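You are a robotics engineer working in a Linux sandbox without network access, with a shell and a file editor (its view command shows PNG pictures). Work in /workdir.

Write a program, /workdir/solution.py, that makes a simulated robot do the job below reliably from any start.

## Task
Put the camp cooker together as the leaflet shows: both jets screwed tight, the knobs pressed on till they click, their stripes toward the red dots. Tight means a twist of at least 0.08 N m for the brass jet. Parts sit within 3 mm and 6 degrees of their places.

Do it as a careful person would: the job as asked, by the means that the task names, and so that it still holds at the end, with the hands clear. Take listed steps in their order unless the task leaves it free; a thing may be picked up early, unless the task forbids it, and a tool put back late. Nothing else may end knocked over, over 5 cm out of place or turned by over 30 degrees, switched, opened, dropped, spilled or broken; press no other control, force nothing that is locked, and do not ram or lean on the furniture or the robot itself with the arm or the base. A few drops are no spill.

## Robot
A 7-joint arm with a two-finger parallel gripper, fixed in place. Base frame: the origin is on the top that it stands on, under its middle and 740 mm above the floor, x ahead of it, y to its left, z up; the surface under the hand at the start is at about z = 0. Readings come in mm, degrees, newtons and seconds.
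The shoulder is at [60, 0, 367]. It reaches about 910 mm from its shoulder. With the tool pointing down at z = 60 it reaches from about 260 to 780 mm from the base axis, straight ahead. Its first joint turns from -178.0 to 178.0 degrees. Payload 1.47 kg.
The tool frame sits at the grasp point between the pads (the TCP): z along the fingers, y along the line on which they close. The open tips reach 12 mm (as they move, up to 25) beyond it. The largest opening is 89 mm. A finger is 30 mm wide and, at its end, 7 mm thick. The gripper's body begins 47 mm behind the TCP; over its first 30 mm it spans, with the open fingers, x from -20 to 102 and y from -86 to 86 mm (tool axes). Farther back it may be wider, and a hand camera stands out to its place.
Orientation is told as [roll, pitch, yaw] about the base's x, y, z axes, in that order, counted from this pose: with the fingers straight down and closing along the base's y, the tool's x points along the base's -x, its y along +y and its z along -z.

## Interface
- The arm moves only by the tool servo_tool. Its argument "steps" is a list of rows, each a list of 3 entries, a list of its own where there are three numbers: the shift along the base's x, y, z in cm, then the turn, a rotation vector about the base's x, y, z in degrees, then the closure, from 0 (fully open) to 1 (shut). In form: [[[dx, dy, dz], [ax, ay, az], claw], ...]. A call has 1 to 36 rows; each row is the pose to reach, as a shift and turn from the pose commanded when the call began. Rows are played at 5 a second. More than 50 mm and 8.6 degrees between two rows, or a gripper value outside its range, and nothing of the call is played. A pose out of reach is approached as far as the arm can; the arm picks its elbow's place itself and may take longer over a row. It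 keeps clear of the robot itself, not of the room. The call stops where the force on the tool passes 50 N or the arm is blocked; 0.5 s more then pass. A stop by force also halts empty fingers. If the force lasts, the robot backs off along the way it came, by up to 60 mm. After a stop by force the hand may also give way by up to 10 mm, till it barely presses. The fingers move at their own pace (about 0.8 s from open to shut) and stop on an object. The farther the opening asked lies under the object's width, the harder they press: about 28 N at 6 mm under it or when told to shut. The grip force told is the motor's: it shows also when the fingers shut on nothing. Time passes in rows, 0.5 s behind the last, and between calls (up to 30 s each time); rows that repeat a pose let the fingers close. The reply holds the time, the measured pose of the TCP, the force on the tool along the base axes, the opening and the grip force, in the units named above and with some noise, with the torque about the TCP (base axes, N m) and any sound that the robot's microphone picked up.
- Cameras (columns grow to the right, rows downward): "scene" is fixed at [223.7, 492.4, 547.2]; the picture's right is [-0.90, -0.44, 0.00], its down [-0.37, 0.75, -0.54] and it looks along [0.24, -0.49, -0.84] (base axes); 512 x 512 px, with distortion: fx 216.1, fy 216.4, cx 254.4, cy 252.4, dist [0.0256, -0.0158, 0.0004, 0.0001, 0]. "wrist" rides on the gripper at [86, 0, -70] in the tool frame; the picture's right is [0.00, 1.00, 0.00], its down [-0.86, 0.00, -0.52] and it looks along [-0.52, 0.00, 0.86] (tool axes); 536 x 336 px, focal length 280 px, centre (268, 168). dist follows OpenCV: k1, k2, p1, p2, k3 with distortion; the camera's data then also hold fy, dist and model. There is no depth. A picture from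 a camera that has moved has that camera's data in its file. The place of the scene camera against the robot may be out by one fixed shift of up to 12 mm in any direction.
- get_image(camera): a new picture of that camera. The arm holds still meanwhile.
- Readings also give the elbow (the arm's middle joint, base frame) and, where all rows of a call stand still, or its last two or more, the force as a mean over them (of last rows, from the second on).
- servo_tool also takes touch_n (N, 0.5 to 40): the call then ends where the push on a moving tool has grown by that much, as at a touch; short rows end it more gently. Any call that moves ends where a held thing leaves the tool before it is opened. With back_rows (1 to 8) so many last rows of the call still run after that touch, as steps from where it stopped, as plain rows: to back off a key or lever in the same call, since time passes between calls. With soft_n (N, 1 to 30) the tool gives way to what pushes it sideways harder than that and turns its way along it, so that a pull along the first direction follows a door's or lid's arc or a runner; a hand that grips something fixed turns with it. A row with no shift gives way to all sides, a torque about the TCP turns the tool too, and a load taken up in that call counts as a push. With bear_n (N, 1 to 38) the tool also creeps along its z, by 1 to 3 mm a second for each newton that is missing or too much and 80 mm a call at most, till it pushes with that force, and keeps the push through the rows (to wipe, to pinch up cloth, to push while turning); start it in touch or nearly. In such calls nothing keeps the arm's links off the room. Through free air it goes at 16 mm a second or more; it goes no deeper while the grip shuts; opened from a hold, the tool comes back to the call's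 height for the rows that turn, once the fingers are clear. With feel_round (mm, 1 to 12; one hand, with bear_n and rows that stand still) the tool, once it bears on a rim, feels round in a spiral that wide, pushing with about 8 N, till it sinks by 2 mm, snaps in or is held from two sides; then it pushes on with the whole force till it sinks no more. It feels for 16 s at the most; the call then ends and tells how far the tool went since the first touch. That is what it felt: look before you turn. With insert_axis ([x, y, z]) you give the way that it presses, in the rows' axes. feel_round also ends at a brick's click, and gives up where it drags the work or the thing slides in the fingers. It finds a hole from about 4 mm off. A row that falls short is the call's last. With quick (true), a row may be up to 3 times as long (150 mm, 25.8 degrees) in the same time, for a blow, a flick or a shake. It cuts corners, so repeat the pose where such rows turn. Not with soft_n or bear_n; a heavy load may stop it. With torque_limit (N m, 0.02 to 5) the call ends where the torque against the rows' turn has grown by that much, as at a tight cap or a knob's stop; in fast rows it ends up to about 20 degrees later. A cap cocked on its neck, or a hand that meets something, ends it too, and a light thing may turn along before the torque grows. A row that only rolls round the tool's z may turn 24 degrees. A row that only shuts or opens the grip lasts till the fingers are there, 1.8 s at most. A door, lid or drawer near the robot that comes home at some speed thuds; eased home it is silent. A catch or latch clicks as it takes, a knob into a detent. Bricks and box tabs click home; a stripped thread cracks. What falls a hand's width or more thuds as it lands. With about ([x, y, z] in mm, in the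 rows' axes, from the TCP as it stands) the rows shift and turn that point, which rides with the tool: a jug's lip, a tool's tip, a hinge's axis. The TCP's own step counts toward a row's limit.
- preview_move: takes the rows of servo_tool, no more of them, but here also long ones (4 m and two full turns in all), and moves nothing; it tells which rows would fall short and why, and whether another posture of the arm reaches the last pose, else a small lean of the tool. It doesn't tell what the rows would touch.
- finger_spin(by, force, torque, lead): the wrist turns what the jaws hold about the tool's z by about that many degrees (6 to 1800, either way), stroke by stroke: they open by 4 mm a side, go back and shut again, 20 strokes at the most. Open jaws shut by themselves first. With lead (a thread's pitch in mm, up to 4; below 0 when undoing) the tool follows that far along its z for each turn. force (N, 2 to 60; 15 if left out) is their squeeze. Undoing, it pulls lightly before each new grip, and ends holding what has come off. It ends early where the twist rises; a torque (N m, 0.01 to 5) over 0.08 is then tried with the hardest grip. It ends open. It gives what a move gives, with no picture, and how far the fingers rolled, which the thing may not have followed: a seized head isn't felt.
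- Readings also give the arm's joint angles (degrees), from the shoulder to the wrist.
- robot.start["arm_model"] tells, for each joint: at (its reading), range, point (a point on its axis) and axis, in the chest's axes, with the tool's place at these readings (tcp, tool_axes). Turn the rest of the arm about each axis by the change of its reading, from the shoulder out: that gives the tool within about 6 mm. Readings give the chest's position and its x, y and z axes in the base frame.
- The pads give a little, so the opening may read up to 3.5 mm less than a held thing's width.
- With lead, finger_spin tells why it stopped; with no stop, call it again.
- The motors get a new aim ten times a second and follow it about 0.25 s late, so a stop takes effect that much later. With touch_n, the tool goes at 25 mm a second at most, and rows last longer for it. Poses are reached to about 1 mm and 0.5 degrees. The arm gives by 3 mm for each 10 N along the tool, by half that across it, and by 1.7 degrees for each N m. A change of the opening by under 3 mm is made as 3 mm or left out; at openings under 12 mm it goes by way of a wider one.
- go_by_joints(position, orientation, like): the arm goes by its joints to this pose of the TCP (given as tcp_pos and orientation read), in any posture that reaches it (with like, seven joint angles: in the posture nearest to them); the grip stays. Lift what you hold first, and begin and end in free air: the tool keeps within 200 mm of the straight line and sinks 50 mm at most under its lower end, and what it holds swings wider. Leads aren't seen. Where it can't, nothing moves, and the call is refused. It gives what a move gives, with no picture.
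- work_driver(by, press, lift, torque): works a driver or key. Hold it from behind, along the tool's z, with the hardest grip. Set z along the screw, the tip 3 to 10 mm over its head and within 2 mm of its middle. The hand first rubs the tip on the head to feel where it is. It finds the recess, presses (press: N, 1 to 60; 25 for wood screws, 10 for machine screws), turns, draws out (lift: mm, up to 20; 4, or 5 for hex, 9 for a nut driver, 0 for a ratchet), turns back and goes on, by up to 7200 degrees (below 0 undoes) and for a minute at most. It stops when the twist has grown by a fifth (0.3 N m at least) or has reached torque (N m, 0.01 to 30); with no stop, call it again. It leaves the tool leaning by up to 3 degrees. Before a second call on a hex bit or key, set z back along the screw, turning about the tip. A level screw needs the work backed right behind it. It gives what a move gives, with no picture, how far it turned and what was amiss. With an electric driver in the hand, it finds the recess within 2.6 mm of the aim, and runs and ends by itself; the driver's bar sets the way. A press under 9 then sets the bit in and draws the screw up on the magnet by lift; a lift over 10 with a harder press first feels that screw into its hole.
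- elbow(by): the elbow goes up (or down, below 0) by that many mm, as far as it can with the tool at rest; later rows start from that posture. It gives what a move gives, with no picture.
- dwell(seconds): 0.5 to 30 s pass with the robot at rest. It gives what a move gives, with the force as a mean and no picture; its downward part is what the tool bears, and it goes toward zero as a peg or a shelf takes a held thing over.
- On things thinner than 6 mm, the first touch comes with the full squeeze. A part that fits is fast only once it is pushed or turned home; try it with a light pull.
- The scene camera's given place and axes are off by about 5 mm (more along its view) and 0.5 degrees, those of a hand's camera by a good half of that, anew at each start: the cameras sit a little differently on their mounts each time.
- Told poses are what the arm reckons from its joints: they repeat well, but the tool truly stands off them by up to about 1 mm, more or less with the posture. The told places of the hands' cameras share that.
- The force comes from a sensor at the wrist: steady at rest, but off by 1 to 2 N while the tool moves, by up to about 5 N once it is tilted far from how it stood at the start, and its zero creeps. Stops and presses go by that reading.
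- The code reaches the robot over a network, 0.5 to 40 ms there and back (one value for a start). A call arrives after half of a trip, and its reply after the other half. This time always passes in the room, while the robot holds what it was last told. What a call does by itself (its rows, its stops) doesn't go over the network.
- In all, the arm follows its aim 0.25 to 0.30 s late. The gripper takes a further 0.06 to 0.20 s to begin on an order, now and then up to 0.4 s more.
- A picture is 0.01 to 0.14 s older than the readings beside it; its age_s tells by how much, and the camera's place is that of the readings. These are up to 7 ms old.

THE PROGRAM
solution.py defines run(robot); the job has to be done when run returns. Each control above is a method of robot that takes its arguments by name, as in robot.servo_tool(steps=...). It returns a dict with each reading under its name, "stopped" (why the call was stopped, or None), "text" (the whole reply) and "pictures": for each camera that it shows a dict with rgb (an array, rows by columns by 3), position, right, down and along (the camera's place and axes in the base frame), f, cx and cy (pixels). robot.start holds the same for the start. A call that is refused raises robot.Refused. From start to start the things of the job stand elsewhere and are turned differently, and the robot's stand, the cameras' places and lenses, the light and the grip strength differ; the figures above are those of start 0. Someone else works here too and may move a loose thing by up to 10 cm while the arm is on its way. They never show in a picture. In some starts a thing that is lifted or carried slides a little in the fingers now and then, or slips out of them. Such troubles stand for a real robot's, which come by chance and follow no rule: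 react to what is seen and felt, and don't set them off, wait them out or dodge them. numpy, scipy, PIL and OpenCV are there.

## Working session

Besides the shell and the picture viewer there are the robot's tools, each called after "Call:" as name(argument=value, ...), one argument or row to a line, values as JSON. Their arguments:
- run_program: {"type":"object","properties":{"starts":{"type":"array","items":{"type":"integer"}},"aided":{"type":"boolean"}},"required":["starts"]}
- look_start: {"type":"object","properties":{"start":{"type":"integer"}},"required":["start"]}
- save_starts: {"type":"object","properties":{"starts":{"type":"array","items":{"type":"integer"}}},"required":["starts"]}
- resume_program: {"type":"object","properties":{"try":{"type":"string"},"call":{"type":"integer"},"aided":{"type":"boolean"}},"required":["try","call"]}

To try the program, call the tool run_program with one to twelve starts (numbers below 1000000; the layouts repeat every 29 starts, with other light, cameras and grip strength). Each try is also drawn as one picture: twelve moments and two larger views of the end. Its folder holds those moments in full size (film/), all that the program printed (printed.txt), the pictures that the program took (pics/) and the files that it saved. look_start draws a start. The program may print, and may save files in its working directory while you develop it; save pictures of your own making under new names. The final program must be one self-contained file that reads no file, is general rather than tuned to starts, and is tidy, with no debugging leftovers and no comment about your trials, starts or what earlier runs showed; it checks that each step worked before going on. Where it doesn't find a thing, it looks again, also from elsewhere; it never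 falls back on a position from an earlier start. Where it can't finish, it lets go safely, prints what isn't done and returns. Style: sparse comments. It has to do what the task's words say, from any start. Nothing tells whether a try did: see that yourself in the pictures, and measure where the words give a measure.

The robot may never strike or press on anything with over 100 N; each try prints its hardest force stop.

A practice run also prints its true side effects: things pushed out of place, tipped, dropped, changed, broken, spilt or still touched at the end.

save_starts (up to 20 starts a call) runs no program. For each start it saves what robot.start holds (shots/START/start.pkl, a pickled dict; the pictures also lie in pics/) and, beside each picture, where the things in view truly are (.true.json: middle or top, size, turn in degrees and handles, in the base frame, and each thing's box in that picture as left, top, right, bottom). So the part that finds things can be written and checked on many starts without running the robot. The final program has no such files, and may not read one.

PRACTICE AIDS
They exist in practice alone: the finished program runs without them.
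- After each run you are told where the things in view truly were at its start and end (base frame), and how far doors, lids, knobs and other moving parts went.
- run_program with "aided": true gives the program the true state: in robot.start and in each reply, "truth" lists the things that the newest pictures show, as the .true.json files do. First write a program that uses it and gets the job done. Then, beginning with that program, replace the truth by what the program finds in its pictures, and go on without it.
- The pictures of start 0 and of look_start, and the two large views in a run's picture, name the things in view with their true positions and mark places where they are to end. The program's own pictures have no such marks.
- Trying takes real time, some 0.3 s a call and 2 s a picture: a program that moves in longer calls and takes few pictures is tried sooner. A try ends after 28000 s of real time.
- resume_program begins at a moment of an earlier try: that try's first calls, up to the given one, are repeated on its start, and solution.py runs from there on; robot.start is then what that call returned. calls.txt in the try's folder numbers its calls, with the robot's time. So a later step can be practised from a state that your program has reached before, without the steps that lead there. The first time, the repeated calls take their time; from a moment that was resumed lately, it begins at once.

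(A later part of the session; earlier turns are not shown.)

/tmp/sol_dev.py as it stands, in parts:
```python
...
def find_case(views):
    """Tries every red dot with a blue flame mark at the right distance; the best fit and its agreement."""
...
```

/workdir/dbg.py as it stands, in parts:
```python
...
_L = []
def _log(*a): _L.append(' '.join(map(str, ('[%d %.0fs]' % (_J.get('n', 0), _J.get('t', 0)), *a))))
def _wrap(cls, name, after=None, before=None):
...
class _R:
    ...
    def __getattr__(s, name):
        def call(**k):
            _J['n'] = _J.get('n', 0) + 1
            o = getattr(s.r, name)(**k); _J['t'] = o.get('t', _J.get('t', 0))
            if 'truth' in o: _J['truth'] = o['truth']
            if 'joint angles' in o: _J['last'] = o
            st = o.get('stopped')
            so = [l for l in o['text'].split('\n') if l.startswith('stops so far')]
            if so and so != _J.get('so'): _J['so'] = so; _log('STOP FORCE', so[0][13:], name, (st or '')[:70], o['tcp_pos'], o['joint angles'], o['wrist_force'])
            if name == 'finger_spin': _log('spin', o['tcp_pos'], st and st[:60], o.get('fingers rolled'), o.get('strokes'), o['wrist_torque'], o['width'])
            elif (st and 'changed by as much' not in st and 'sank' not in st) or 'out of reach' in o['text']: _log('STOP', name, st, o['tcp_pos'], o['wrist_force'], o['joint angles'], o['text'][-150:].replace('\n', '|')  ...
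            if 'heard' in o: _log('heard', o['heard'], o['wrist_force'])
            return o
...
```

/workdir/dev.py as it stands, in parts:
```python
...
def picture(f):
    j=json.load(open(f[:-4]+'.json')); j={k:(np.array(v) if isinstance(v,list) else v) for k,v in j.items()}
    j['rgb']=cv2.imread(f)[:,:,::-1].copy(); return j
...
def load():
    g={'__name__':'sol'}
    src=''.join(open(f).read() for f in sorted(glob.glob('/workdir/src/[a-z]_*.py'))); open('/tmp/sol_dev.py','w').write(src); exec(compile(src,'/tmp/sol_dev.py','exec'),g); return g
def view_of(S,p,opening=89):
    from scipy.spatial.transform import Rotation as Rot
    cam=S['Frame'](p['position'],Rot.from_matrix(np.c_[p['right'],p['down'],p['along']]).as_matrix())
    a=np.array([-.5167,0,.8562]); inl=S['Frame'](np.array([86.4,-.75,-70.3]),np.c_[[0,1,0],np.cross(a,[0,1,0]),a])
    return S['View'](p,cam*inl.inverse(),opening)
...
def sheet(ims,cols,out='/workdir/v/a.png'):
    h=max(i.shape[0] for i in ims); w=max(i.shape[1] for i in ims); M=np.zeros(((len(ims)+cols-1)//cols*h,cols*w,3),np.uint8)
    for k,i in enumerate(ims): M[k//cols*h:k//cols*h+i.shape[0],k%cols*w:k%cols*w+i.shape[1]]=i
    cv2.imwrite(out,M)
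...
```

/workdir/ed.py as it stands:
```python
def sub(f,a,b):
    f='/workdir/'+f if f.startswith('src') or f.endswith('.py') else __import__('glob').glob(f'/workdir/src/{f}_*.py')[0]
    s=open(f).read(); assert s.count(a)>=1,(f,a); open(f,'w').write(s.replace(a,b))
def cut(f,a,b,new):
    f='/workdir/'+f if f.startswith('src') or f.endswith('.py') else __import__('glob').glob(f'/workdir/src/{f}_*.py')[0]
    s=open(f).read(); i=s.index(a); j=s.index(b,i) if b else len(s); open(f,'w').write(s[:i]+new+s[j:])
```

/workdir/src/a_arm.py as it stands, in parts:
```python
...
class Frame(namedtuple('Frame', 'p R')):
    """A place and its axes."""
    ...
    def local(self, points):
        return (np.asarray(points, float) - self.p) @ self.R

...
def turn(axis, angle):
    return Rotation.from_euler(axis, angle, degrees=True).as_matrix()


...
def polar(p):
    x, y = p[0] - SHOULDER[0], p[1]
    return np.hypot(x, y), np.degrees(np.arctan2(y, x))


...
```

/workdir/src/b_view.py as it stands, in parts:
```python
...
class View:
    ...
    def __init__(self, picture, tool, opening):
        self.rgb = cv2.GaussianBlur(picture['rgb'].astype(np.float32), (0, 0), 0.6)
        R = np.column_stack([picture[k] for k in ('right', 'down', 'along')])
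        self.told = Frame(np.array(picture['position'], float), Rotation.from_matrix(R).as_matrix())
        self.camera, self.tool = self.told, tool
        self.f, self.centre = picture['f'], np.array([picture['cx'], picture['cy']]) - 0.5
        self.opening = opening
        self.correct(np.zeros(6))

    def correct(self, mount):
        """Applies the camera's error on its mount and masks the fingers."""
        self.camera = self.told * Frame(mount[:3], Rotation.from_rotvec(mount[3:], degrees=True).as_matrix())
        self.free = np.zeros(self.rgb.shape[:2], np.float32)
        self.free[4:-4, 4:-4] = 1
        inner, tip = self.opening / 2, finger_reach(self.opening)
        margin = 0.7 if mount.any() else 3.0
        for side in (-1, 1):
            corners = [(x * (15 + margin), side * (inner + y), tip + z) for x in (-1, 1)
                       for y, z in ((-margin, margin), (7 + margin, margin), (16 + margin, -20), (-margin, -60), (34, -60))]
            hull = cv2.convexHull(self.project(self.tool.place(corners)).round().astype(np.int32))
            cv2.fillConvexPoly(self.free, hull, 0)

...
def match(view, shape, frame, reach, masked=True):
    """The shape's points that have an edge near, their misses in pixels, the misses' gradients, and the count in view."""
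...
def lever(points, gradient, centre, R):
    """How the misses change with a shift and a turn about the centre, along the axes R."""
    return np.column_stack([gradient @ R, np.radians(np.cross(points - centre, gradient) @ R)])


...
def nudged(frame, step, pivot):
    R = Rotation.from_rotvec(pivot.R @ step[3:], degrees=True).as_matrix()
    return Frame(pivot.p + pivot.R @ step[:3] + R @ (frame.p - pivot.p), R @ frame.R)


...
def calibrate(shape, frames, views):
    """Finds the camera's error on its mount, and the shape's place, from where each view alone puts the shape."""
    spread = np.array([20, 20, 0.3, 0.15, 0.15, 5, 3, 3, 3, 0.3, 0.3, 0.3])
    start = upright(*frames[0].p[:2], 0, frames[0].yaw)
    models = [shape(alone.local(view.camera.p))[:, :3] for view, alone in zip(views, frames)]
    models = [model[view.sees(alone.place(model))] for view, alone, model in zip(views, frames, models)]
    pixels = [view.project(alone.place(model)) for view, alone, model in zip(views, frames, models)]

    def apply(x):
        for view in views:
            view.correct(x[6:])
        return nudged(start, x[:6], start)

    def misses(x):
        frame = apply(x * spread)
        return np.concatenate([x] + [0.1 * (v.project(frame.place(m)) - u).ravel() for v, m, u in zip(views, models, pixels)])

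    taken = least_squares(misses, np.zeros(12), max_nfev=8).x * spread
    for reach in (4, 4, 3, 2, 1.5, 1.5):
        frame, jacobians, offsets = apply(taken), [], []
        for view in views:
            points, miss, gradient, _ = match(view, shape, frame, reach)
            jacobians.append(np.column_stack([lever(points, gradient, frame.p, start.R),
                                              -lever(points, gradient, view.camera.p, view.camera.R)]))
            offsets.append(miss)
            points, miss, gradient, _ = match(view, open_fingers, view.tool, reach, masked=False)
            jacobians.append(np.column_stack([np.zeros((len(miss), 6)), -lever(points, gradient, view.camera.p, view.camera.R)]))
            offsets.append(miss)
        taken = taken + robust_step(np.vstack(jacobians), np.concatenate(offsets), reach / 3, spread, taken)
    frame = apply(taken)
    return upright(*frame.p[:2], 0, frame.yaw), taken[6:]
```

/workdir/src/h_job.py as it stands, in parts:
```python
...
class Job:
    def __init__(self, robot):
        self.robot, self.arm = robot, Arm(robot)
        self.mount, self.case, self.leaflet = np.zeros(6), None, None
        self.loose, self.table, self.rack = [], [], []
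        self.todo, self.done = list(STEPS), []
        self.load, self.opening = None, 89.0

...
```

Call:
run_program(
  starts=[5,3,4],
)

```text
start 5: the program ran to its end; ended at 705 s after 349 calls; force stops 0; side effects: none; picture: runs/037_start5/film.png
truly, at the start (base frame, mm): cooker case middle [277.0, 30.0, 39.0], turned -86.0 degrees; drip dish middle [176.0, 494.0, 7.0], turned 35.0 degrees; large burner ring middle [176.0, -433.0, 17.0], turned 87.0 degrees; large burner cap middle [522.0, -309.0, 8.0], turned -93.0 degrees; pan support middle [95.0, 298.0, 31.0], turned 49.0 degrees; drip dish middle [473.0, -113.0, 7.0], turned -86.0 degrees; small burner ring middle [342.0, -461.0, 17.0], turned -40.0 degrees; small burner cap middle [236.0, -268.0, 8.0], turned 124.0 degrees; pan support middle [424.0, -335.0, 31.0], turned -80.0 degrees; wind shield middle [344.0, 358.0, 49.0], turned -107.0 degrees; wind shield middle [384.0, 345.0, 49.0], turned -107.0 degrees; wind shield middle [424.0, 333.0, 49.0], turned -107.0 degrees; wind shield middle [464.0, 320.0, 49.0], turned -107.0 degrees; brass jet middle [359.0, -185.0, 7.0], turned -76.0 degrees; gas knob middle [536.0, -386.0, 13.0], turned 122.0 degrees; gas knob middle [501.0, 75.0, 13.0], turned -74.0 degrees
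truly, at the end (base frame, mm): cooker case middle [277.0, 30.0, 39.0], turned -86.0 degrees; drip dish middle [175.0, 494.0, 7.0], turned 36.0 degrees; large burner ring middle [176.0, -433.0, 17.0], turned 87.0 degrees; large burner cap middle [522.0, -309.0, 8.0], turned -93.0 degrees; pan support middle [95.0, 298.0, 31.0], turned 49.0 degrees; drip dish middle [477.0, -114.0, 7.0], turned -88.0 degrees; small burner ring middle [342.0, -461.0, 17.0], turned -40.0 degrees; small burner cap middle [236.0, -268.0, 8.0], turned 124.0 degrees; pan support middle [424.0, -335.0, 31.0], turned -80.0 degrees; wind shield middle [344.0, 358.0, 49.0], turned -107.0 degrees; wind shield middle [384.0, 345.0, 49.0], turned -107.0 degrees; wind shield middle [424.0, 333.0, 49.0], turned -107.0 degrees; wind shield middle [464.0, 320.0, 49.0], turned -107.0 degrees; gas knob middle [536.0, -386.0, 13.0], turned 122.0 degrees; brass jet middle [282.0, 118.0, 76.0], turned -37.0 degrees; gas knob middle [501.0, 75.0, 13.0], turned -74.0 degrees
[48 63s] SURVEY 15 of 16 [281.9  34.9   0. ] -86.5 [ 2.6 -0.2  2.5  0.3 -0.7  1. ] [564.  42.   0.]
[125 381s] TROUBLE the cooker is not where it was
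[163 431s] SURVEY 14 of 14 [282.4  38.3  -1. ] -86.6 [ 2.6 -0.2  2.5  0.3 -0.7  1. ] [566.  50.   0.]
[180 461s] TROUBLE the cooker is not where it was
[218 511s] SURVEY 14 of 14 [282.3  38.5  -1. ] -86.7 [ 2.6 -0.2  2.5  0.3 -0.7  1. ] [566.  52.   0.]
[234 540s] TROUBLE the cooker is not where it was
[272 584s] SURVEY 14 of 14 [282.   38.3  -0.8] -86.6 [ 2.6 -0.2  2.5  0.3 -0.7  1. ] [566.  50.   0.]
[288 613s] TROUBLE the cooker is not where it was
[326 660s] SURVEY 14 of 14 [282.1  38.4  -1.1] -86.6 [ 2.6 -0.2  2.5  0.3 -0.7  1. ] [566.  50.   0.]
[342 688s] TROUBLE the cooker is not where it was
END 704.8 todo ['drip dish', 'drip dish', 'large burner ring', 'small burner ring', 'large burner cap', 'small burner cap', 'pan support', 'pan support', 'gas knob', 'gas knob', 'wind shield', 'wind shield', 'wind shield', 'wind shield']

start 3: the program ran to its end; ended at 1094 s after 563 calls; force stops 2, the hardest at 61 N; side effects: none; picture: runs/037_start3/film.png
truly, at the start (base frame, mm): cooker case middle [377.0, 146.0, 39.0], turned -97.0 degrees; drip dish middle [277.0, 563.0, 7.0], turned -166.0 degrees; large burner ring middle [397.0, -220.0, 17.0], turned -149.0 degrees; large burner cap middle [230.0, -324.0, 8.0], turned -14.0 degrees; pan support middle [70.0, 367.0, 31.0], turned 130.0 degrees; drip dish middle [593.0, -209.0, 7.0], turned 106.0 degrees; small burner ring middle [217.0, -209.0, 17.0], turned 101.0 degrees; small burner cap middle [278.0, -125.0, 8.0], turned -67.0 degrees; pan support middle [460.0, -361.0, 31.0], turned 35.0 degrees; wind shield middle [370.0, 492.0, 49.0], turned -88.0 degrees; wind shield middle [412.0, 493.0, 49.0], turned -88.0 degrees; wind shield middle [454.0, 495.0, 49.0], turned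 -88.0 degrees; wind shield middle [496.0, 496.0, 49.0], turned -88.0 degrees; gas knob middle [416.0, -83.0, 13.0], turned 5.0 degrees; gas knob middle [91.0, -189.0, 13.0], turned -70.0 degrees; cooker leaflet middle [650.0, 112.0, 133.0], turned -96.0 degrees
truly, at the end (base frame, mm): cooker case middle [376.0, 146.0, 39.0], turned -97.0 degrees; drip dish middle [380.0, 72.0, 62.0], turned 127.0 degrees; large burner ring middle [398.0, 230.0, 74.0], turned -86.0 degrees; large burner cap middle [399.0, 230.0, 93.0], turned 78.0 degrees; pan support middle [380.0, 72.0, 86.0], turned -7.0 degrees; drip dish middle [398.0, 230.0, 62.0], turned 136.0 degrees; small burner ring middle [379.0, 71.0, 74.0], turned 164.0 degrees; small burner cap middle [380.0, 72.0, 93.0], turned -24.0 degrees; pan support middle [399.0, 231.0, 86.0], turned 83.0 degrees; wind shield middle [371.0, 508.0, 49.0], turned -90.0 degrees; wind shield middle [254.0, 440.0, 2.0], turned -88.0 degrees; wind shield middle [404.0, 311.0, 98.0], turned 173.0 degrees; wind shield middle [367.0, -10.0, 97.0], turned 173.0 degrees; gas knob middle [306.0, 242.0, 70.0], turned -96.0 degrees; gas knob middle [286.0, 83.0, 70.0], turned -97.0 degrees; shield rack middle [434.0, 493.0, 13.0], turned -90.0 degrees
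[46 61s] SURVEY 16 of 16 [379.  151.9   0. ] -96.6 [ 2.2 -0.8 -1.  -0.   0.1  0.3] [548. 120.   0.]
[74 210s] BRASS JET [208.2  -9.9] cost 16 lean 18 detour r146 b-3 t-16 r454 b69 t0
[128 389s] STOP servo_tool stopped in row 11: the held thing left the tool; the commanded pose is now the measured one [461.4, -17
[128 389s] TROUBLE stopped in row 11: the held thing left the tool; the commanded pose is now the measured one
[162 428s] SURVEY 14 of 14 [378.1 151.4  -1.4] -96.8 [ 2.2 -0.8 -1.  -0.   0.1  0.3] [552. 126.   0.]
[402 802s] GAS KNOB [  90.4 -187.6] cost 11 lean 9 detour r188 b-80 t12 r374 b-23 t0
[467 917s] TROUBLE the wind shield is not where it was
[501 949s] SURVEY 3 of 3 [378.9 152.3   0.5] -96.8 [ 2.2 -0.8 -1.  -0.   0.1  0.3] [552. 126.   0.]
[519 998s] STOP FORCE  1, the hardest at 61 N servo_tool stopped in row 8: the force on the tool passed its limit at 61 N (the  [3
[519 998s] STOP servo_tool stopped in row 8: the force on the tool passed its limit at 61 N (the readings are from after the stop)
[519 998s] TROUBLE stopped in row 8: the force on the tool passed its limit at 61 N (the readings are from after the stop); the co
[535 1032s] STOP FORCE  2, the hardest at 61 N servo_tool stopped in row 11: the force on the tool passed its limit at 50 N (the [
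[535 1032s] STOP servo_tool stopped in row 11: the force on the tool passed its limit at 50 N (the readings are from after the sto
[535 1032s] TROUBLE stopped in row 11: the force on the tool passed its limit at 50 N (the readings are from after the stop); the 
[553 1073s] STOP servo_tool stopped in row 17: the held thing left the tool; the commanded pose is now the measured one [247.7, 40
[553 1073s] TROUBLE stopped in row 17: the held thing left the tool; the commanded pose is now the measured one
[560 1090s] TROUBLE the wind shield is not where it was
END 1094.1 todo ['wind shield', 'wind shield', 'wind shield']

start 4: the program ran to its end; ended at 1085 s after 566 calls; force stops 0; side effects: none; picture: runs/037_start4/film.png
truly, at the start (base frame, mm): cooker case middle [282.0, 174.0, 39.0], turned -101.0 degrees; drip dish middle [77.0, 551.0, 7.0], turned -175.0 degrees; large burner ring middle [437.0, -289.0, 17.0], turned -109.0 degrees; large burner cap middle [324.0, -318.0, 8.0], turned -120.0 degrees; pan support middle [210.0, 455.0, 31.0], turned -58.0 degrees; drip dish middle [463.0, -97.0, 7.0], turned -82.0 degrees; small burner ring middle [308.0, -142.0, 17.0], turned -98.0 degrees; small burner cap middle [621.0, -93.0, 8.0], turned -82.0 degrees; pan support middle [581.0, -261.0, 31.0], turned -139.0 degrees; wind shield middle [364.0, 471.0, 49.0], turned -88.0 degrees; wind shield middle [406.0, 472.0, 49.0], turned -88.0 degrees; wind shield middle [448.0, 473.0, 49.0], turned -88.0 degrees; wind shield middle [490.0, 474.0, 49.0], turned -88.0 degrees; brass jet middle [467.0, 120.0, 7.0], turned -27.0 degrees; gas knob middle [221.0, -55.0, 13.0], turned 162.0 degrees; brass jet middle [479.0, 30.0, 7.0], turned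 -156.0 degrees
truly, at the end (base frame, mm): cooker case middle [278.0, 171.0, 39.0], turned -100.0 degrees; drip dish middle [277.0, 97.0, 62.0], turned 104.0 degrees; large burner ring middle [304.0, 255.0, 74.0], turned -19.0 degrees; large burner cap middle [304.0, 255.0, 93.0], turned -20.0 degrees; pan support middle [278.0, 98.0, 86.0], turned -100.0 degrees; drip dish middle [304.0, 255.0, 62.0], turned -2.0 degrees; small burner ring middle [277.0, 97.0, 74.0], turned -38.0 degrees; small burner cap middle [277.0, 98.0, 93.0], turned 58.0 degrees; pan support middle [304.0, 256.0, 86.0], turned -10.0 degrees; wind shield middle [313.0, 332.0, 97.0], turned 170.0 degrees; wind shield middle [410.0, 468.0, 49.0], turned -89.0 degrees; wind shield middle [450.0, 473.0, 49.0], turned -89.0 degrees; wind shield middle [494.0, 469.0, 49.0], turned -89.0 degrees; gas knob middle [185.0, 113.0, 70.0], turned -100.0 degrees; gas knob middle [212.0, 271.0, 70.0], turned -100.0 degrees; shield rack middle [429.0, 473.0, 13.0], turned -89.0 degrees
[50 66s] SURVEY 16 of 16 [285.5 179.9   0. ] -101.1 [-0.7  3.5  1.8 -0.1 -0.   0.2] [566. 192.   0.]
[311 667s] GAS KNOB [ 110.2 -186. ] cost 11 lean 9 detour r190 b-74 t-10 r377 b-34 t30
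[354 743s] GAS KNOB [220.  -54.7] cost 23 lean 15 detour r166 b-18 t-25 r376 b-34 t-30
[409 840s] TROUBLE the cooker is not where it was
[446 887s] SURVEY 4 of 4 [284.5 180.   -0. ] -101.0 [-0.7  3.5  1.8 -0.1 -0.   0.2] [562. 192.   0.]
[463 930s] TROUBLE the wind shield does not sit in its place
[467 934s] TROUBLE the wind shield is not where it was
[501 968s] SURVEY 3 of 4 [284.5 179.9   0.1] -101.0 [-0.7  3.5  1.8 -0.1 -0.   0.2] [562. 184.   0.]
[512 994s] TROUBLE the cooker is not where it was
[549 1043s] SURVEY 3 of 4 [282.8 178.9   0.1] -100.5 [-0.7  3.5  1.8 -0.1 -0.   0.2] [562. 192.   0.]
[560 1071s] TROUBLE the cooker is not where it was
END 1085.2 todo ['wind shield', 'wind shield', 'wind shield', 'wind shield']
```

```bash
cd /workdir && sed -n 1,40p runs/037_start5/log.txt | cut -c1-130 | grep -v spin; echo; awk '/WIND/{f=1} f' runs/037_start3/log.txt | cut -c1-150 | head -60; echo; awk '/WIND/{f=1} f' runs/037_start4/log.txt | cut -c1-130 | head -34
```

```text
[48 63s] SURVEY 15 of 16 [281.9  34.9   0. ] -86.5 [ 2.6 -0.2  2.5  0.3 -0.7  1. ] [564.  42.   0.]
[48 63s] BRASS JET [  52.6 -283.7] cost 2 lean 0  r283 b-91 t1 r253 b27 t-3
[56 83s]     find_again [-1.   1.7  0. ] [0. 0. 0.] 1.00
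[61 88s]     take [-1.8 -0.5 -0. ] [-0.  0.  0.] 0.25
[62 89s]     width 15.6
[71 105s]     check_load [-0.   0.4 -1.1] [-0. -0. -0.] 1.00
[71 105s]     check_case [-1.2 -2.2 -0.5] [ 0.   0.  -0.1] 0.74
[73 113s]     felt [0.  0.7 2.6]
[83 224s]     check_seated [-0.   1.2  0. ] [ 0.  0. -0.] 1.00
[83 224s] BRASS JET [ 361.  -186.3] cost 2 lean 0  r354 b-31 t-38 r237 b-10 t4
[86 230s]     find_again [-2.7  1.1  0. ] [ 0.  0. -0.] 1.00
[91 235s]     take [-2.1  0.5  0. ] [0. 0. 0.] 0.41
[92 236s]     width 15.9
[94 240s]     check_load [-0.   0.7 -1.6] [-0. -0. -0.] 1.00
[94 240s]     check_case [ 2.3  0.9 -0. ] [-0.   0.   0.3] 0.74
[96 249s]     felt [-1.7  1.7  2.9]
[106 353s]     check_seated [ 0.9  2.  -0. ] [ 0.  0. -0.] 1.00
[106 353s] DRIP DISH [175.8 497. ] cost 3 lean 0  r506 b72 t-2 r247 b17 t-4
[116 368s]     find_again [-1.7  0.5  0. ] [-0. -0.  0.] 0.59
[121 373s]     take [-1.   0.5 -0. ] [ 0. -0.  0.] 0.45
[122 374s]     width 4.8
[125 381s]     check_load [ 0.   0.5 -1.6] [ 0. -0.  0.] 0.64
[125 381s]     check_case [ 0.8 -2.  -1. ] [-0.  -0.   0.1] 0.35
[125 381s] TROUBLE the cooker is not where it was
[129 393s]     touch [0.1 0.9 4.1] [0.6 0.1 0.7] w 4.8
[163 431s] SURVEY 14 of 14 [282.4  38.3  -1. ] -86.6 [ 2.6 -0.2  2.5  0.3 -0.7  1. ] [566.  50.   0.]
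[163 431s] DRIP DISH [ 475.1 -115.4] cost 3 lean 0  r429 b-21 t1 r248 b18 t-4
[171 449s]     find_again [-1.5 -2.9  0. ] [ 0. -0.  0.] 0.59
[176 454s]     take [-0.  -0.1  0. ] [ 0.  0. -0.] 0.41
[177 455s]     width 5.2
[180 461s]     check_load [-0.  -0.3 -0.6] [-0. -0.  0.] 0.66
[180 461s]     check_case [-0.2  1.9 -0.9] [-0.  -0.   0.2] 0.39
[180 461s] TROUBLE the cooker is not where it was
[184 472s]     touch [0.2 0.1 3.8] [0.5 0.1 0.4] w 5.2
[218 511s] SURVEY 14 of 14 [282.3  38.5  -1. ] -86.7 [ 2.6 -0.2  2.5  0.3 -0.7  1. ] [566.  52.   0.]
[218 511s] DRIP DISH [ 475.8 -115.4] cost 3 lean 0  r430 b-21 t1 r248 b18 t-4

[444 869s] WIND SHIELD [452.8 494.4] cost 10 lean 0  r631 b51 t40 r462 b42 t-48
[448 875s]     find_again [1.5 1.7 0. ] [-0.   0.  -0.1] 0.51
[456 889s]     take [-0.4  0.1  0. ] [-0.   0.  -0.2] 0.82
[457 891s]     width 1.9
[459 897s]     check_load [ 0.  -0.3 -0.9] [-0.  0. -0.] 0.38
[459 897s]     check_case [ 0.4  0.1 -0.1] [-0.  0. -0.] 0.46
[461 904s]     touch [0.2 0.2 5.4] [-0.7 -0.7  0.7] w 1.9
[465 912s]     check_seated [0.7 0.1 0. ] [-0.  -0.   0.2] 0.68
[465 912s] WIND SHIELD [494.5 495.7] cost 0 lean 0  r659 b48 t43 r305 b-1 t-5
[467 917s]     find_again [ 1.2 -0.2 -0. ] [-0.   0.   0.5] 0.52
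[467 917s] TROUBLE the wind shield is not where it was
[501 949s] SURVEY 3 of 3 [378.9 152.3   0.5] -96.8 [ 2.2 -0.8 -1.  -0.   0.1  0.3] [552. 126.   0.]
[501 949s] WIND SHIELD [493.2 493.6] cost 0 lean 0  r656 b48 t42 r305 b-1 t-5
[503 957s]     find_again [ 2.6 -2.6  0. ] [-0.  -0.  -0.9] 0.55
[509 969s]     take [ 0.1  0.1 -0. ] [ 0. -0.  0.] 0.50
[510 971s]     width 1.9
[514 984s]     check_load [ 0.  -0.2  3.1] [-0. -0. -0.] 0.83
[514 984s]     check_case [-0.5 -0.4  0.1] [-0.  0.  0.] 0.49
[516 992s]     touch [ 0.3 -0.2  2.9] [-0.6 -0.2  0.1] w 1.9
[519 998s] STOP FORCE  1, the hardest at 61 N servo_tool stopped in row 8: the force on the tool passed its limit at 61 N (the  [364.3, -17.8, 156.9] 
[519 998s] STOP servo_tool stopped in row 8: the force on the tool passed its limit at 61 N (the readings are from after the stop); the commanded pose
[519 998s] TROUBLE stopped in row 8: the force on the tool passed its limit at 61 N (the readings are from after the stop); the commanded pose is now 
[521 1000s] WIND SHIELD [369.1 490.7] cost 11 lean 0  r579 b57 t34 r304 b-1 t-5
[524 1006s]     find_again [ 0.3 -0.   0. ] [0.  0.  0.6] 0.59
[532 1020s]     take [ 0.8  0.2 -0. ] [0. 0. 0.] 0.83
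[533 1022s]     width 1.9
[535 1032s] STOP FORCE  2, the hardest at 61 N servo_tool stopped in row 11: the force on the tool passed its limit at 50 N (the [366.4, -6.9, 163.6] 
[535 1032s] STOP servo_tool stopped in row 11: the force on the tool passed its limit at 50 N (the readings are from after the stop); the commanded po
[535 1032s] TROUBLE stopped in row 11: the force on the tool passed its limit at 50 N (the readings are from after the stop); the commanded pose is no
[539 1045s]     touch [ 0.8  0.3 22.8] [-0.1 -0.1 -0.5] w 1.9
[541 1048s] WIND SHIELD [370.  491.1] cost 13 lean 0  r580 b57 t33 r304 b-1 t-5
[543 1053s]     find_again [-2.9  1.2 -0. ] [ 0.   0.  -2.1] 0.14
[543 1053s] WIND SHIELD [410.4 491.4] cost 9 lean 0  r603 b54 t36 r304 b-1 t-5
[545 1056s]     find_again [ 1.4 -0.6 -0. ] [0.  0.  0.4] 0.55
[551 1068s]     take [-0.3  0.1  0. ] [ 0.  -0.   0.1] 0.78
[552 1069s]     width 1.9
[553 1073s] STOP servo_tool stopped in row 17: the held thing left the tool; the commanded pose is now the measured one [247.7, 405.2, 135.7] [-0.5, -
[553 1073s] TROUBLE stopped in row 17: the held thing left the tool; the commanded pose is now the measured one
[558 1085s] WIND SHIELD [411.6 490.8] cost 5 lean 0  r603 b54 t36 r304 b-1 t-5
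[560 1090s]     find_again [0. 0. 0.] [0. 0. 0.] 0.00
[560 1090s] TROUBLE the wind shield is not where it was

[394 812s] WIND SHIELD [364.7 470.6] cost 12 lean 0  r560 b57 t33 r425 b52 t-63
[398 818s]     find_again [0.6 0.4 0. ] [ 0.  -0.  -0.5] 0.54
[406 832s]     take [ 0.7  0.2 -0. ] [ 0.  -0.   0.1] 0.39
[407 834s]     width 1.9
[409 840s]     check_load [-0.   0.5  1. ] [0. 0. 0.] 0.83
[409 840s]     check_case [-0.7 -0.5 -0.2] [-0.  -0.  -0.2] 0.39
[409 840s] TROUBLE the cooker is not where it was
[412 848s]     touch [ 0.1 -0.1 23.3] [ 0.  -0.1 -0.2] w 1.9
[446 887s] SURVEY 4 of 4 [284.5 180.   -0. ] -101.0 [-0.7  3.5  1.8 -0.1 -0.   0.2] [562. 192.   0.]
[446 887s] WIND SHIELD [366.3 469.1] cost 12 lean 0  r560 b56 t34 r424 b52 t-63
[448 896s]     find_again [0.4 0.3 0. ] [ 0.  -0.  -0.1] 0.60
[454 908s]     take [-0.1  0.1 -0. ] [-0.   0.   0.5] 0.67
[455 909s]     width 1.9
[457 915s]     check_load [-0.   0.3  0.5] [ 0. -0.  0.] 0.72
[457 915s]     check_case [ 0.4  0.1 -0.1] [-0.  -0.  -0.1] 0.40
[459 922s]     touch [0.1 0.1 5.8] [0.1 0.1 0.8] w 1.9
[463 930s]     check_seated [-2.7 -0.  -0. ] [-0. -0.  0.] 0.35
[463 930s] TROUBLE the wind shield does not sit in its place
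[465 932s] WIND SHIELD [319.6 333.2] cost 1 lean 0  r422 b52 t-63 r424 b52 t-63
[467 934s]     find_again [-1.  -0.7 -0. ] [ 0.  0. -0.] 0.44
[467 934s] TROUBLE the wind shield is not where it was
[501 968s] SURVEY 3 of 4 [284.5 179.9   0.1] -101.0 [-0.7  3.5  1.8 -0.1 -0.   0.2] [562. 184.   0.]
[501 968s] WIND SHIELD [407.6 471.6] cost 8 lean 0  r585 b53 t37 r424 b52 t-63
[503 975s]     find_again [0.5 0.2 0. ] [-0.  -0.   0.1] 0.44
[509 987s]     take [ 0.8  0.2 -0. ] [ 0.  -0.   0.5] 0.44
[510 989s]     width 1.9
[512 994s]     check_load [-0.   0.3  2.6] [ 0. -0.  0.] 0.72
[512 994s]     check_case [-0.3  0.7 -0.1] [-0.  -0.  -0.2] 0.35
[512 994s] TROUBLE the cooker is not where it was
[515 1002s]     touch [ 1.2  0.1 21. ] [0.5 0.3 0.3] w 1.9
[549 1043s] SURVEY 3 of 4 [282.8 178.9   0.1] -100.5 [-0.7  3.5  1.8 -0.1 -0.   0.2] [562. 192.   0.]
[549 1043s] WIND SHIELD [490.2 473.8] cost 17 lean 0  r639 b47 t43 r422 b52 t-63
[551 1050s]     find_again [ 2.2 -0.1 -0. ] [-0.  -0.  -0.1] 0.41
[557 1064s]     take [-0.   0.2  0. ] [ 0.  -0.   0.1] 0.17
```

```bash
cd /workdir && cat > show.py <<'E'
# show.py cols scale RUN:call[,call..] ...  -> v/a.png (the picture taken at or just before each call)
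import dev,glob,cv2,sys,os,numpy as np
ims=[]; cols,k=int(sys.argv[1]),float(sys.argv[2])
for a in sys.argv[3:]:
    r,cs=a.split(':'); fs=sorted(glob.glob(f'runs/{r}/pics/*wrist.png'),key=lambda f:int(os.path.basename(f).split('_')[0]))
    for c in cs.split(','):
        f=fs[int(c)] if c[0]=='-' else fs[int(c[1:])] if c[0]=='#' else None
        im=cv2.imread(f); im=(255*(im/255)**.75).astype(np.uint8); im=cv2.resize(im,None,fx=k,fy=k,interpolation=cv2.INTER_CUBIC); cv2.putText(im,r+' '+os.path.basename(f)[:4],(4,14),0,.45,(0,0,255),1); ims.append(im)
dev.sheet(ims,cols)
E
ls runs/037_start3/pics | grep wrist.png | tail -42 | tr '\n' ' ' | sed 's/_wrist.png//g'; echo; grep -c . runs/037_start3/calls.txt; sed -n 440,446p runs/037_start3/calls.txt | cut -c1-150
```

```text
359 364 373 380 385 390 395 402 406 411 422 438 445 450 463 468 474 481 485 494 497 503 505 512 516 519 522 525 528 531 534 537 540 542 548 554 564 572 584 586 592 602 
563
440 865.6 s servo_tool
441 866.8 s servo_tool
442 867.9 s servo_tool
443 869.1 s servo_tool
444 869.1 s get_image
445 873.6 s servo_tool
446 874.7 s go_by_joints
```

```bash
cd /workdir && sed -i "s/^def _log(\*a): _L.append(' '.join(map(str, ('\[%d %.0fs\]' % (_J.get('n', 0), _J.get('t', 0)), \*a))))/def _log(*a): _L.append(' '.join(map(str, ('[%d #%d %.0fs]' % (_J.get('n', 0), _J.get('pic', 0), _J.get('t', 0)), *a))))/; s/            if 'truth' in o: _J\['truth'\]/            if name == 'get_image': _J['pic'] = _J.get('pic', 0) + 1\n&/" dbg.py; grep -n "pic" dbg.py | cut -c1-120; python3 show.py 3 0.9 037_start3:-24,-23,-22,-21,-20,-7,-1 037_start5:-1 037_start4:-1
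```

```text
5:import pickle as _pk, traceback as _tb, time as _time
8:def _log(*a): _L.append(' '.join(map(str, ('[%d #%d %.0fs]' % (_J.get('n', 0), _J.get('pic', 0), _J.get('t', 0)), *a))
24:            if name == 'get_image': _J['pic'] = _J.get('pic', 0) + 1
```

View /workdir/v/a.png

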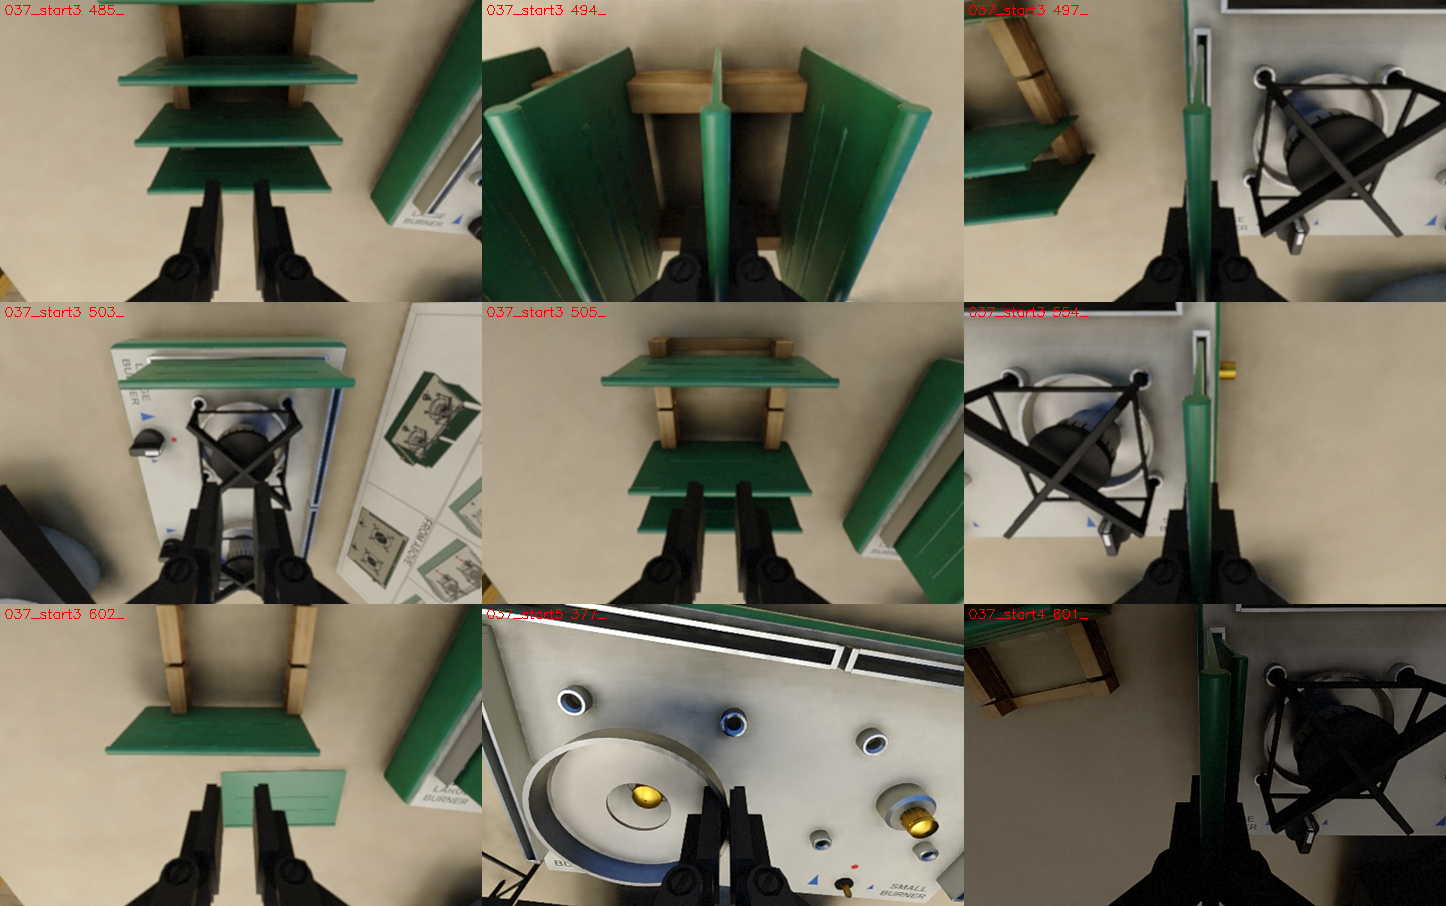

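```bash
cd /workdir; ./py <<'E'
import dev,glob,cv2,numpy as np
def st(f):
    im=cv2.GaussianBlur(cv2.imread(f).astype(np.float32),(0,0),.6); s=np.sqrt(((im[:,1:]-im[:,:-1])**2).mean(2))
    return '%3d %3d n%.1f'%(np.percentile(im[...,1],50),np.percentile(im[...,1],90),np.percentile(s[:200],40))
for r in ('037_start3','037_start4','037_start5','036_start0','036_start8'):
    fs=sorted(glob.glob(f'runs/{r}/pics/*wrist.png')); print(r,' | '.join(st(f) for f in fs[::max(1,len(fs)//8)]))
print(' | '.join(st(glob.glob(f'shots/{s}/pics/*wrist.png')[0]) for s in range(20)))
E
```

```text
037_start3 124 154 n0.5 | 141 177 n0.6 | 131 173 n0.6 | 138 162 n0.5 | 129 179 n0.7 | 146 186 n0.7 | 124 163 n0.4 | 135 162 n0.5 | 128 154 n0.5
037_start4  45  58 n0.4 |  47  65 n0.5 |  48  64 n0.5 |  47  61 n0.4 |  32  58 n0.4 |  13  63 n0.4 |  46  62 n0.5 |  53  67 n0.4 |  56  70 n0.4
037_start5 114 147 n0.6 | 131 154 n0.6 | 138 164 n0.7 | 133 164 n0.6 | 108 130 n0.5 | 123 159 n0.7 | 126 153 n0.6 | 111 129 n0.5 | 141 173 n0.6
036_start0 126 143 n1.0 | 133 158 n1.1 | 116 150 n1.0 | 120 157 n1.1 | 123 152 n1.0 | 129 156 n1.0 | 129 167 n1.1 | 123 172 n1.0 | 114 138 n0.8
036_start8 109 137 n0.7 | 103 121 n0.7 | 114 139 n0.6 | 113 157 n0.9 | 109 156 n0.8 | 105 126 n0.6 | 117 152 n0.8 | 110 143 n0.8 | 123 143 n0.7
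126 143 n1.0 | 140 166 n1.0 |  99 121 n0.5 | 124 154 n0.5 |  45  58 n0.4 | 114 147 n0.6 | 125 145 n0.6 | 126 157 n0.7 | 109 137 n0.7 | 121 163 n0.6 | 144 172 n1.0 | 109 143 n0.5 | 100 123 n0.9 | 114 177 n0.6 | 124 155 n0.4 | 126 154 n0.9 | 115 155 n0.6 | 116 157 n1.1 | 109 139 n1.1 | 118 149 n0.4
```

```bash
cd /workdir && ./py <<'E'
from ed import *
sub('b',"""        self.rgb = cv2.GaussianBlur(picture['rgb'].astype(np.float32), (0, 0), 0.6)
""","""        self.rgb = cv2.GaussianBlur(picture['rgb'].astype(np.float32), (0, 0), 0.6)
        self.rgb *= np.clip(155 / (np.percentile(self.rgb[..., 1], 90) + 1), 0.8, 6)
""")
sub('b',"        self.camera, self.tool = self.told, tool\n","        self.reckoned = Frame(tool.p, turn('z', polar(tool.p)[1]))\n        self.camera, self.tool, self.told_tool = self.told, tool, tool\n")
sub('b',"self.correct(np.zeros(6))","self.correct(np.zeros(8))")
cut('b','        """Applies the camera','        self.free = np','''        """Applies the camera's shift and turn on its mount and the wrist's sag, and masks the fingers."""
        self.tool, camera = (nudged(f, np.r_[0, 0, 0, mount[6:], 0], self.reckoned) for f in (self.told_tool, self.told))
        self.camera = nudged(camera, mount[:6], camera)
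''')
sub('b',"[20, 20, 0.3, 0.15, 0.15, 5, 3, 3, 3, 0.3, 0.3, 0.3]","[20, 20, 0.3, 1e-3, 1e-3, 5, 3, 3, 3, 0.3, 0.3, 0.3, 0.3, 0.3]")
sub('b',"np.zeros(12), max_nfev","np.zeros(14), max_nfev")
sub('b',"-lever(points, gradient, view.camera.p, view.camera.R)]))\n            offsets.append(miss)\n            points","-lever(points, gradient, view.camera.p, view.camera.R),\n                                              -lever(points, gradient, *view.reckoned)[:, 3:5]]))\n            offsets.append(miss)\n            points")
sub('b',"jacobians.append(np.column_stack([np.zeros((len(miss), 6)), -lever(points, gradient, view.camera.p, view.camera.R)]))","jacobians.append(np.pad(-lever(points, gradient, *view.camera), ((0, 0), (6, 2))))")
sub('b',"view.camera.p, view.camera.R),","*view.camera),")
sub('h',"np.zeros(6), None, None","np.zeros(8), None, None")
E
./py <<'E'
import dev,sys,glob,numpy as np,pickle
S=dev.load(); globals().update({k:v for k,v in S.items() if not k.startswith('__')})
T=pickle.load(open('truth.pkl','rb'))
for r in ('035_start5','036_start5','037_start5','036_start8','036_start0','037_start3','037_start4'):
    fs=sorted(glob.glob(f'runs/{r}/pics/*wrist.png'))[11:15]
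    views=[dev.view_of(S,dev.picture(f)) for f in fs]
    found=[find_case([v]) for v in views]
    case,mount=S['calibrate'](case_shape,[f for f,m in found],views)
    t=[t for t in T[int(r.split('start')[1])] if t['name']=='cooker case'][0]
    print(r,case.local(t['centre'])[:2],'%.1f'%(case.yaw-t['yaw']),mount,np.array([np.median(np.abs(match(v,case_shape,case,2)[1])) for v in views]),np.array([np.median(np.abs(match(v,open_fingers,v.tool,2,False)[1])) for v in views]))
E
```

```text
035_start5 [ 5.44 -3.71] -0.4 [ 2.16 -1.29  3.97  0.14 -0.56  0.89  0.31  0.29] [0.31 0.27 0.55 0.48] [0.19 0.23 0.36 0.19]
036_start5 [ 5.41 -4.01] -0.3 [ 2.13 -1.2   3.89  0.18 -0.58  0.84  0.29  0.25] [0.27 0.25 0.48 0.5 ] [0.25 0.23 0.3  0.19]
037_start5 [ 5.69 -3.62] -0.3 [ 2.2  -1.25  3.95  0.16 -0.59  0.87  0.34  0.35] [0.21 0.25 0.48 0.34] [0.2  0.19 0.26 0.17]
036_start8 [ 7.02 -2.03] 0.4 [ 0.67 -0.85  4.71  0.23 -0.22  0.14  0.1  -0.02] [0.26 0.38 0.2  0.27] [0.16 0.15 0.25 0.21]
036_start0 [ 7.15 -3.31] -0.4 [ 2.64  0.66 -2.81  0.12 -0.35  0.16  0.02 -0.05] [0.16 0.15 0.26 0.17] [0.16 0.2  0.24 0.29]
037_start3 [ 6.63 -1.29] 0.4 [ 2.1  -0.78 -0.96 -0.02  0.18  0.28  0.12 -0.06] [0.5  0.45 0.38 0.41] [0.26 0.21 0.11 0.23]
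037_start4 [ 6.89 -2.82] -0.0 [-0.95  3.59  1.5  -0.11  0.04  0.2  -0.04 -0.18] [0.19 0.14 0.16 0.15] [0.25 0.18 0.28 0.39]
```

```bash
cd /workdir && cp _tmp.py t_cal3.py && ./py <<'E'
from ed import *
sub('b',"self.reckoned = Frame(tool.p, turn('z', polar(tool.p)[1]))","self.wrist = Frame(tool.p, np.column_stack([turn('z', polar(tool.p)[1])[:, :2], tool.R[:, 2]]))")
sub('b',"np.r_[0, 0, 0, mount[6:], 0], self.reckoned","np.r_[0, 0, 0, mount[6:]], self.wrist")
sub('b',"np.zeros(8)","np.zeros(9)"); sub('h',"np.zeros(8)","np.zeros(9)")
sub('b',"the wrist's sag","the wrist's error")
sub('b',"0.3, 0.3, 0.3, 0.3, 0.3]","0.3, 0.3, 0.3, 0.2, 0.2, 0.7]")
sub('b',"np.zeros(14)","np.zeros(15)")
sub('b',"*view.reckoned)[:, 3:5]","*view.wrist)[:, 3:]")
sub('b',"(6, 2)","(6, 3)")
E
python3 t_cal3.py
```

```text
035_start5 [ 5.48 -4.01] -0.4 [-0.13 -0.7   3.24  0.22  0.12  0.03  0.31  0.22  1.13] [0.17 0.23 0.42 0.25] [0.21 0.26 0.31 0.24]
036_start5 [ 5.51 -4.19] -0.4 [-0.01 -0.68  3.21  0.24  0.06  0.04  0.31  0.21  1.05] [0.16 0.24 0.34 0.31] [0.19 0.25 0.31 0.21]
037_start5 [ 5.7  -3.91] -0.5 [-0.05 -0.67  3.25  0.24  0.08  0.04  0.32  0.28  1.12] [0.19 0.24 0.34 0.19] [0.16 0.3  0.31 0.24]
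036_start8 [ 7.01 -2.03] 0.3 [ 0.51 -0.83  4.71  0.24 -0.16  0.09  0.09 -0.02  0.19] [0.26 0.37 0.21 0.27] [0.17 0.12 0.21 0.18]
036_start0 [ 7.15 -3.29] -0.4 [ 2.72  0.66 -2.81  0.12 -0.37  0.19  0.03 -0.05 -0.06] [0.16 0.15 0.26 0.18] [0.13 0.18 0.23 0.25]
037_start3 [ 6.56 -1.24] 0.2 [ 2.05 -0.78 -0.95 -0.02  0.2   0.27  0.12 -0.04  0.2 ] [0.5  0.43 0.4  0.39] [0.22 0.21 0.1  0.19]
037_start4 [ 6.87 -2.86] -0.2 [-1.19  3.58  1.49 -0.12  0.13  0.1  -0.06 -0.18  0.25] [0.17 0.12 0.18 0.14] [0.2  0.2  0.29 0.38]
```

```bash
cd /workdir; cat drill1.py | head -40; ./py <<'E'
import dev,pickle,numpy as np,cv2
S=dev.load(); globals().update({k:v for k,v in S.items() if not k.startswith('__')})
ims=[]
for s in (5,8,9,10):
    D=pickle.load(open(f'runs/034_start{s}/drops.pkl','rb'))
    for i,d in enumerate(D):
        print(s,i,d['kind'],np.round(d['at']),d['truth'])
print(d.keys(), type(d['views'][0]), d['case'], d['done'], d['loose'][0])
E
```

```text
def _run(robot):
    job = Job(robot); job.survey(); arm = job.arm; rng = _rd.Random(int(job.case.p[0] * 100))
    for i, (kind, seat) in enumerate(STEPS[:12]):
        try:
            if i % 2 == 0:
                job.fit_part(kind, seat); job.done.append((kind, seat)); continue
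            plan = job.approach(kind, job.case * seat); job.take(plan)
            goal = raised(job.pose_at(plan.seat, plan.seat.yaw + plan.leave + plan.hold.heading, plan.lean), kind.entry + 20)
            frac = _drop_travel(job, goal, rng)
            at = arm.tool * job.load.held; job.load = None
            arm.play(rise(arm.pose, arm.pose.p[2] + 60)); arm.jaws(89)
            on = np.all(np.abs(job.case.local(at.p)[:2]) < [178, 105])
            views = job.look_at(at.p * [1, 1, 0] + UP * DECK * on)
            T = [t for t in _J['truth'] if t['name'] == kind.name]
            t = min(T, key=lambda t: np.linalg.norm(t['centre'][:2] - at.p[:2])) if T else None
            print(kind.name, '%.2f' % frac, at.p, t and (np.array(t['centre']) - at.p * [1, 1, 0], t['tilt']))
            _D.append(dict(kind=kind.name, at=_f(at), truth=t, views=[(v.rgb.round().astype(np.uint8), _f(v.told), _f(v.tool), v.f, v.centre.tolist()) for v in views],
                           mount=job.mount.tolist(), case=_f(job.case), done=[(k.name, _f(job.case * s)) for k, s in job.done], loose=[(p.kind.name, _f(p.frame)) for p in job.loose]))
            if t: job.rack.append(upright(*t['centre'][:2], max(t['centre'][2] - 10, 0)))
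        except Trouble: job.free_hand()
    _pk.dump(_D, open('drops.pkl', 'wb'))Traceback (most recent call last):
  File "/workdir/_tmp.py", line 7, in <module>
    print(s,i,d['kind'],np.round(d['at']),d['truth'])
                        ~~~~~~~~^^^^^^^^^
    return _wrapfunc(a, 'round', decimals=decimals, out=out)
    return _wrapit(obj, method, *args, **kwds)
    conv = _array_converter(obj)
ValueError: setting an array element with a sequence. The requested array has an inhomogeneous shape after 2 dimensions. The detected shape was (2, 3) + inhomogeneous part.
```

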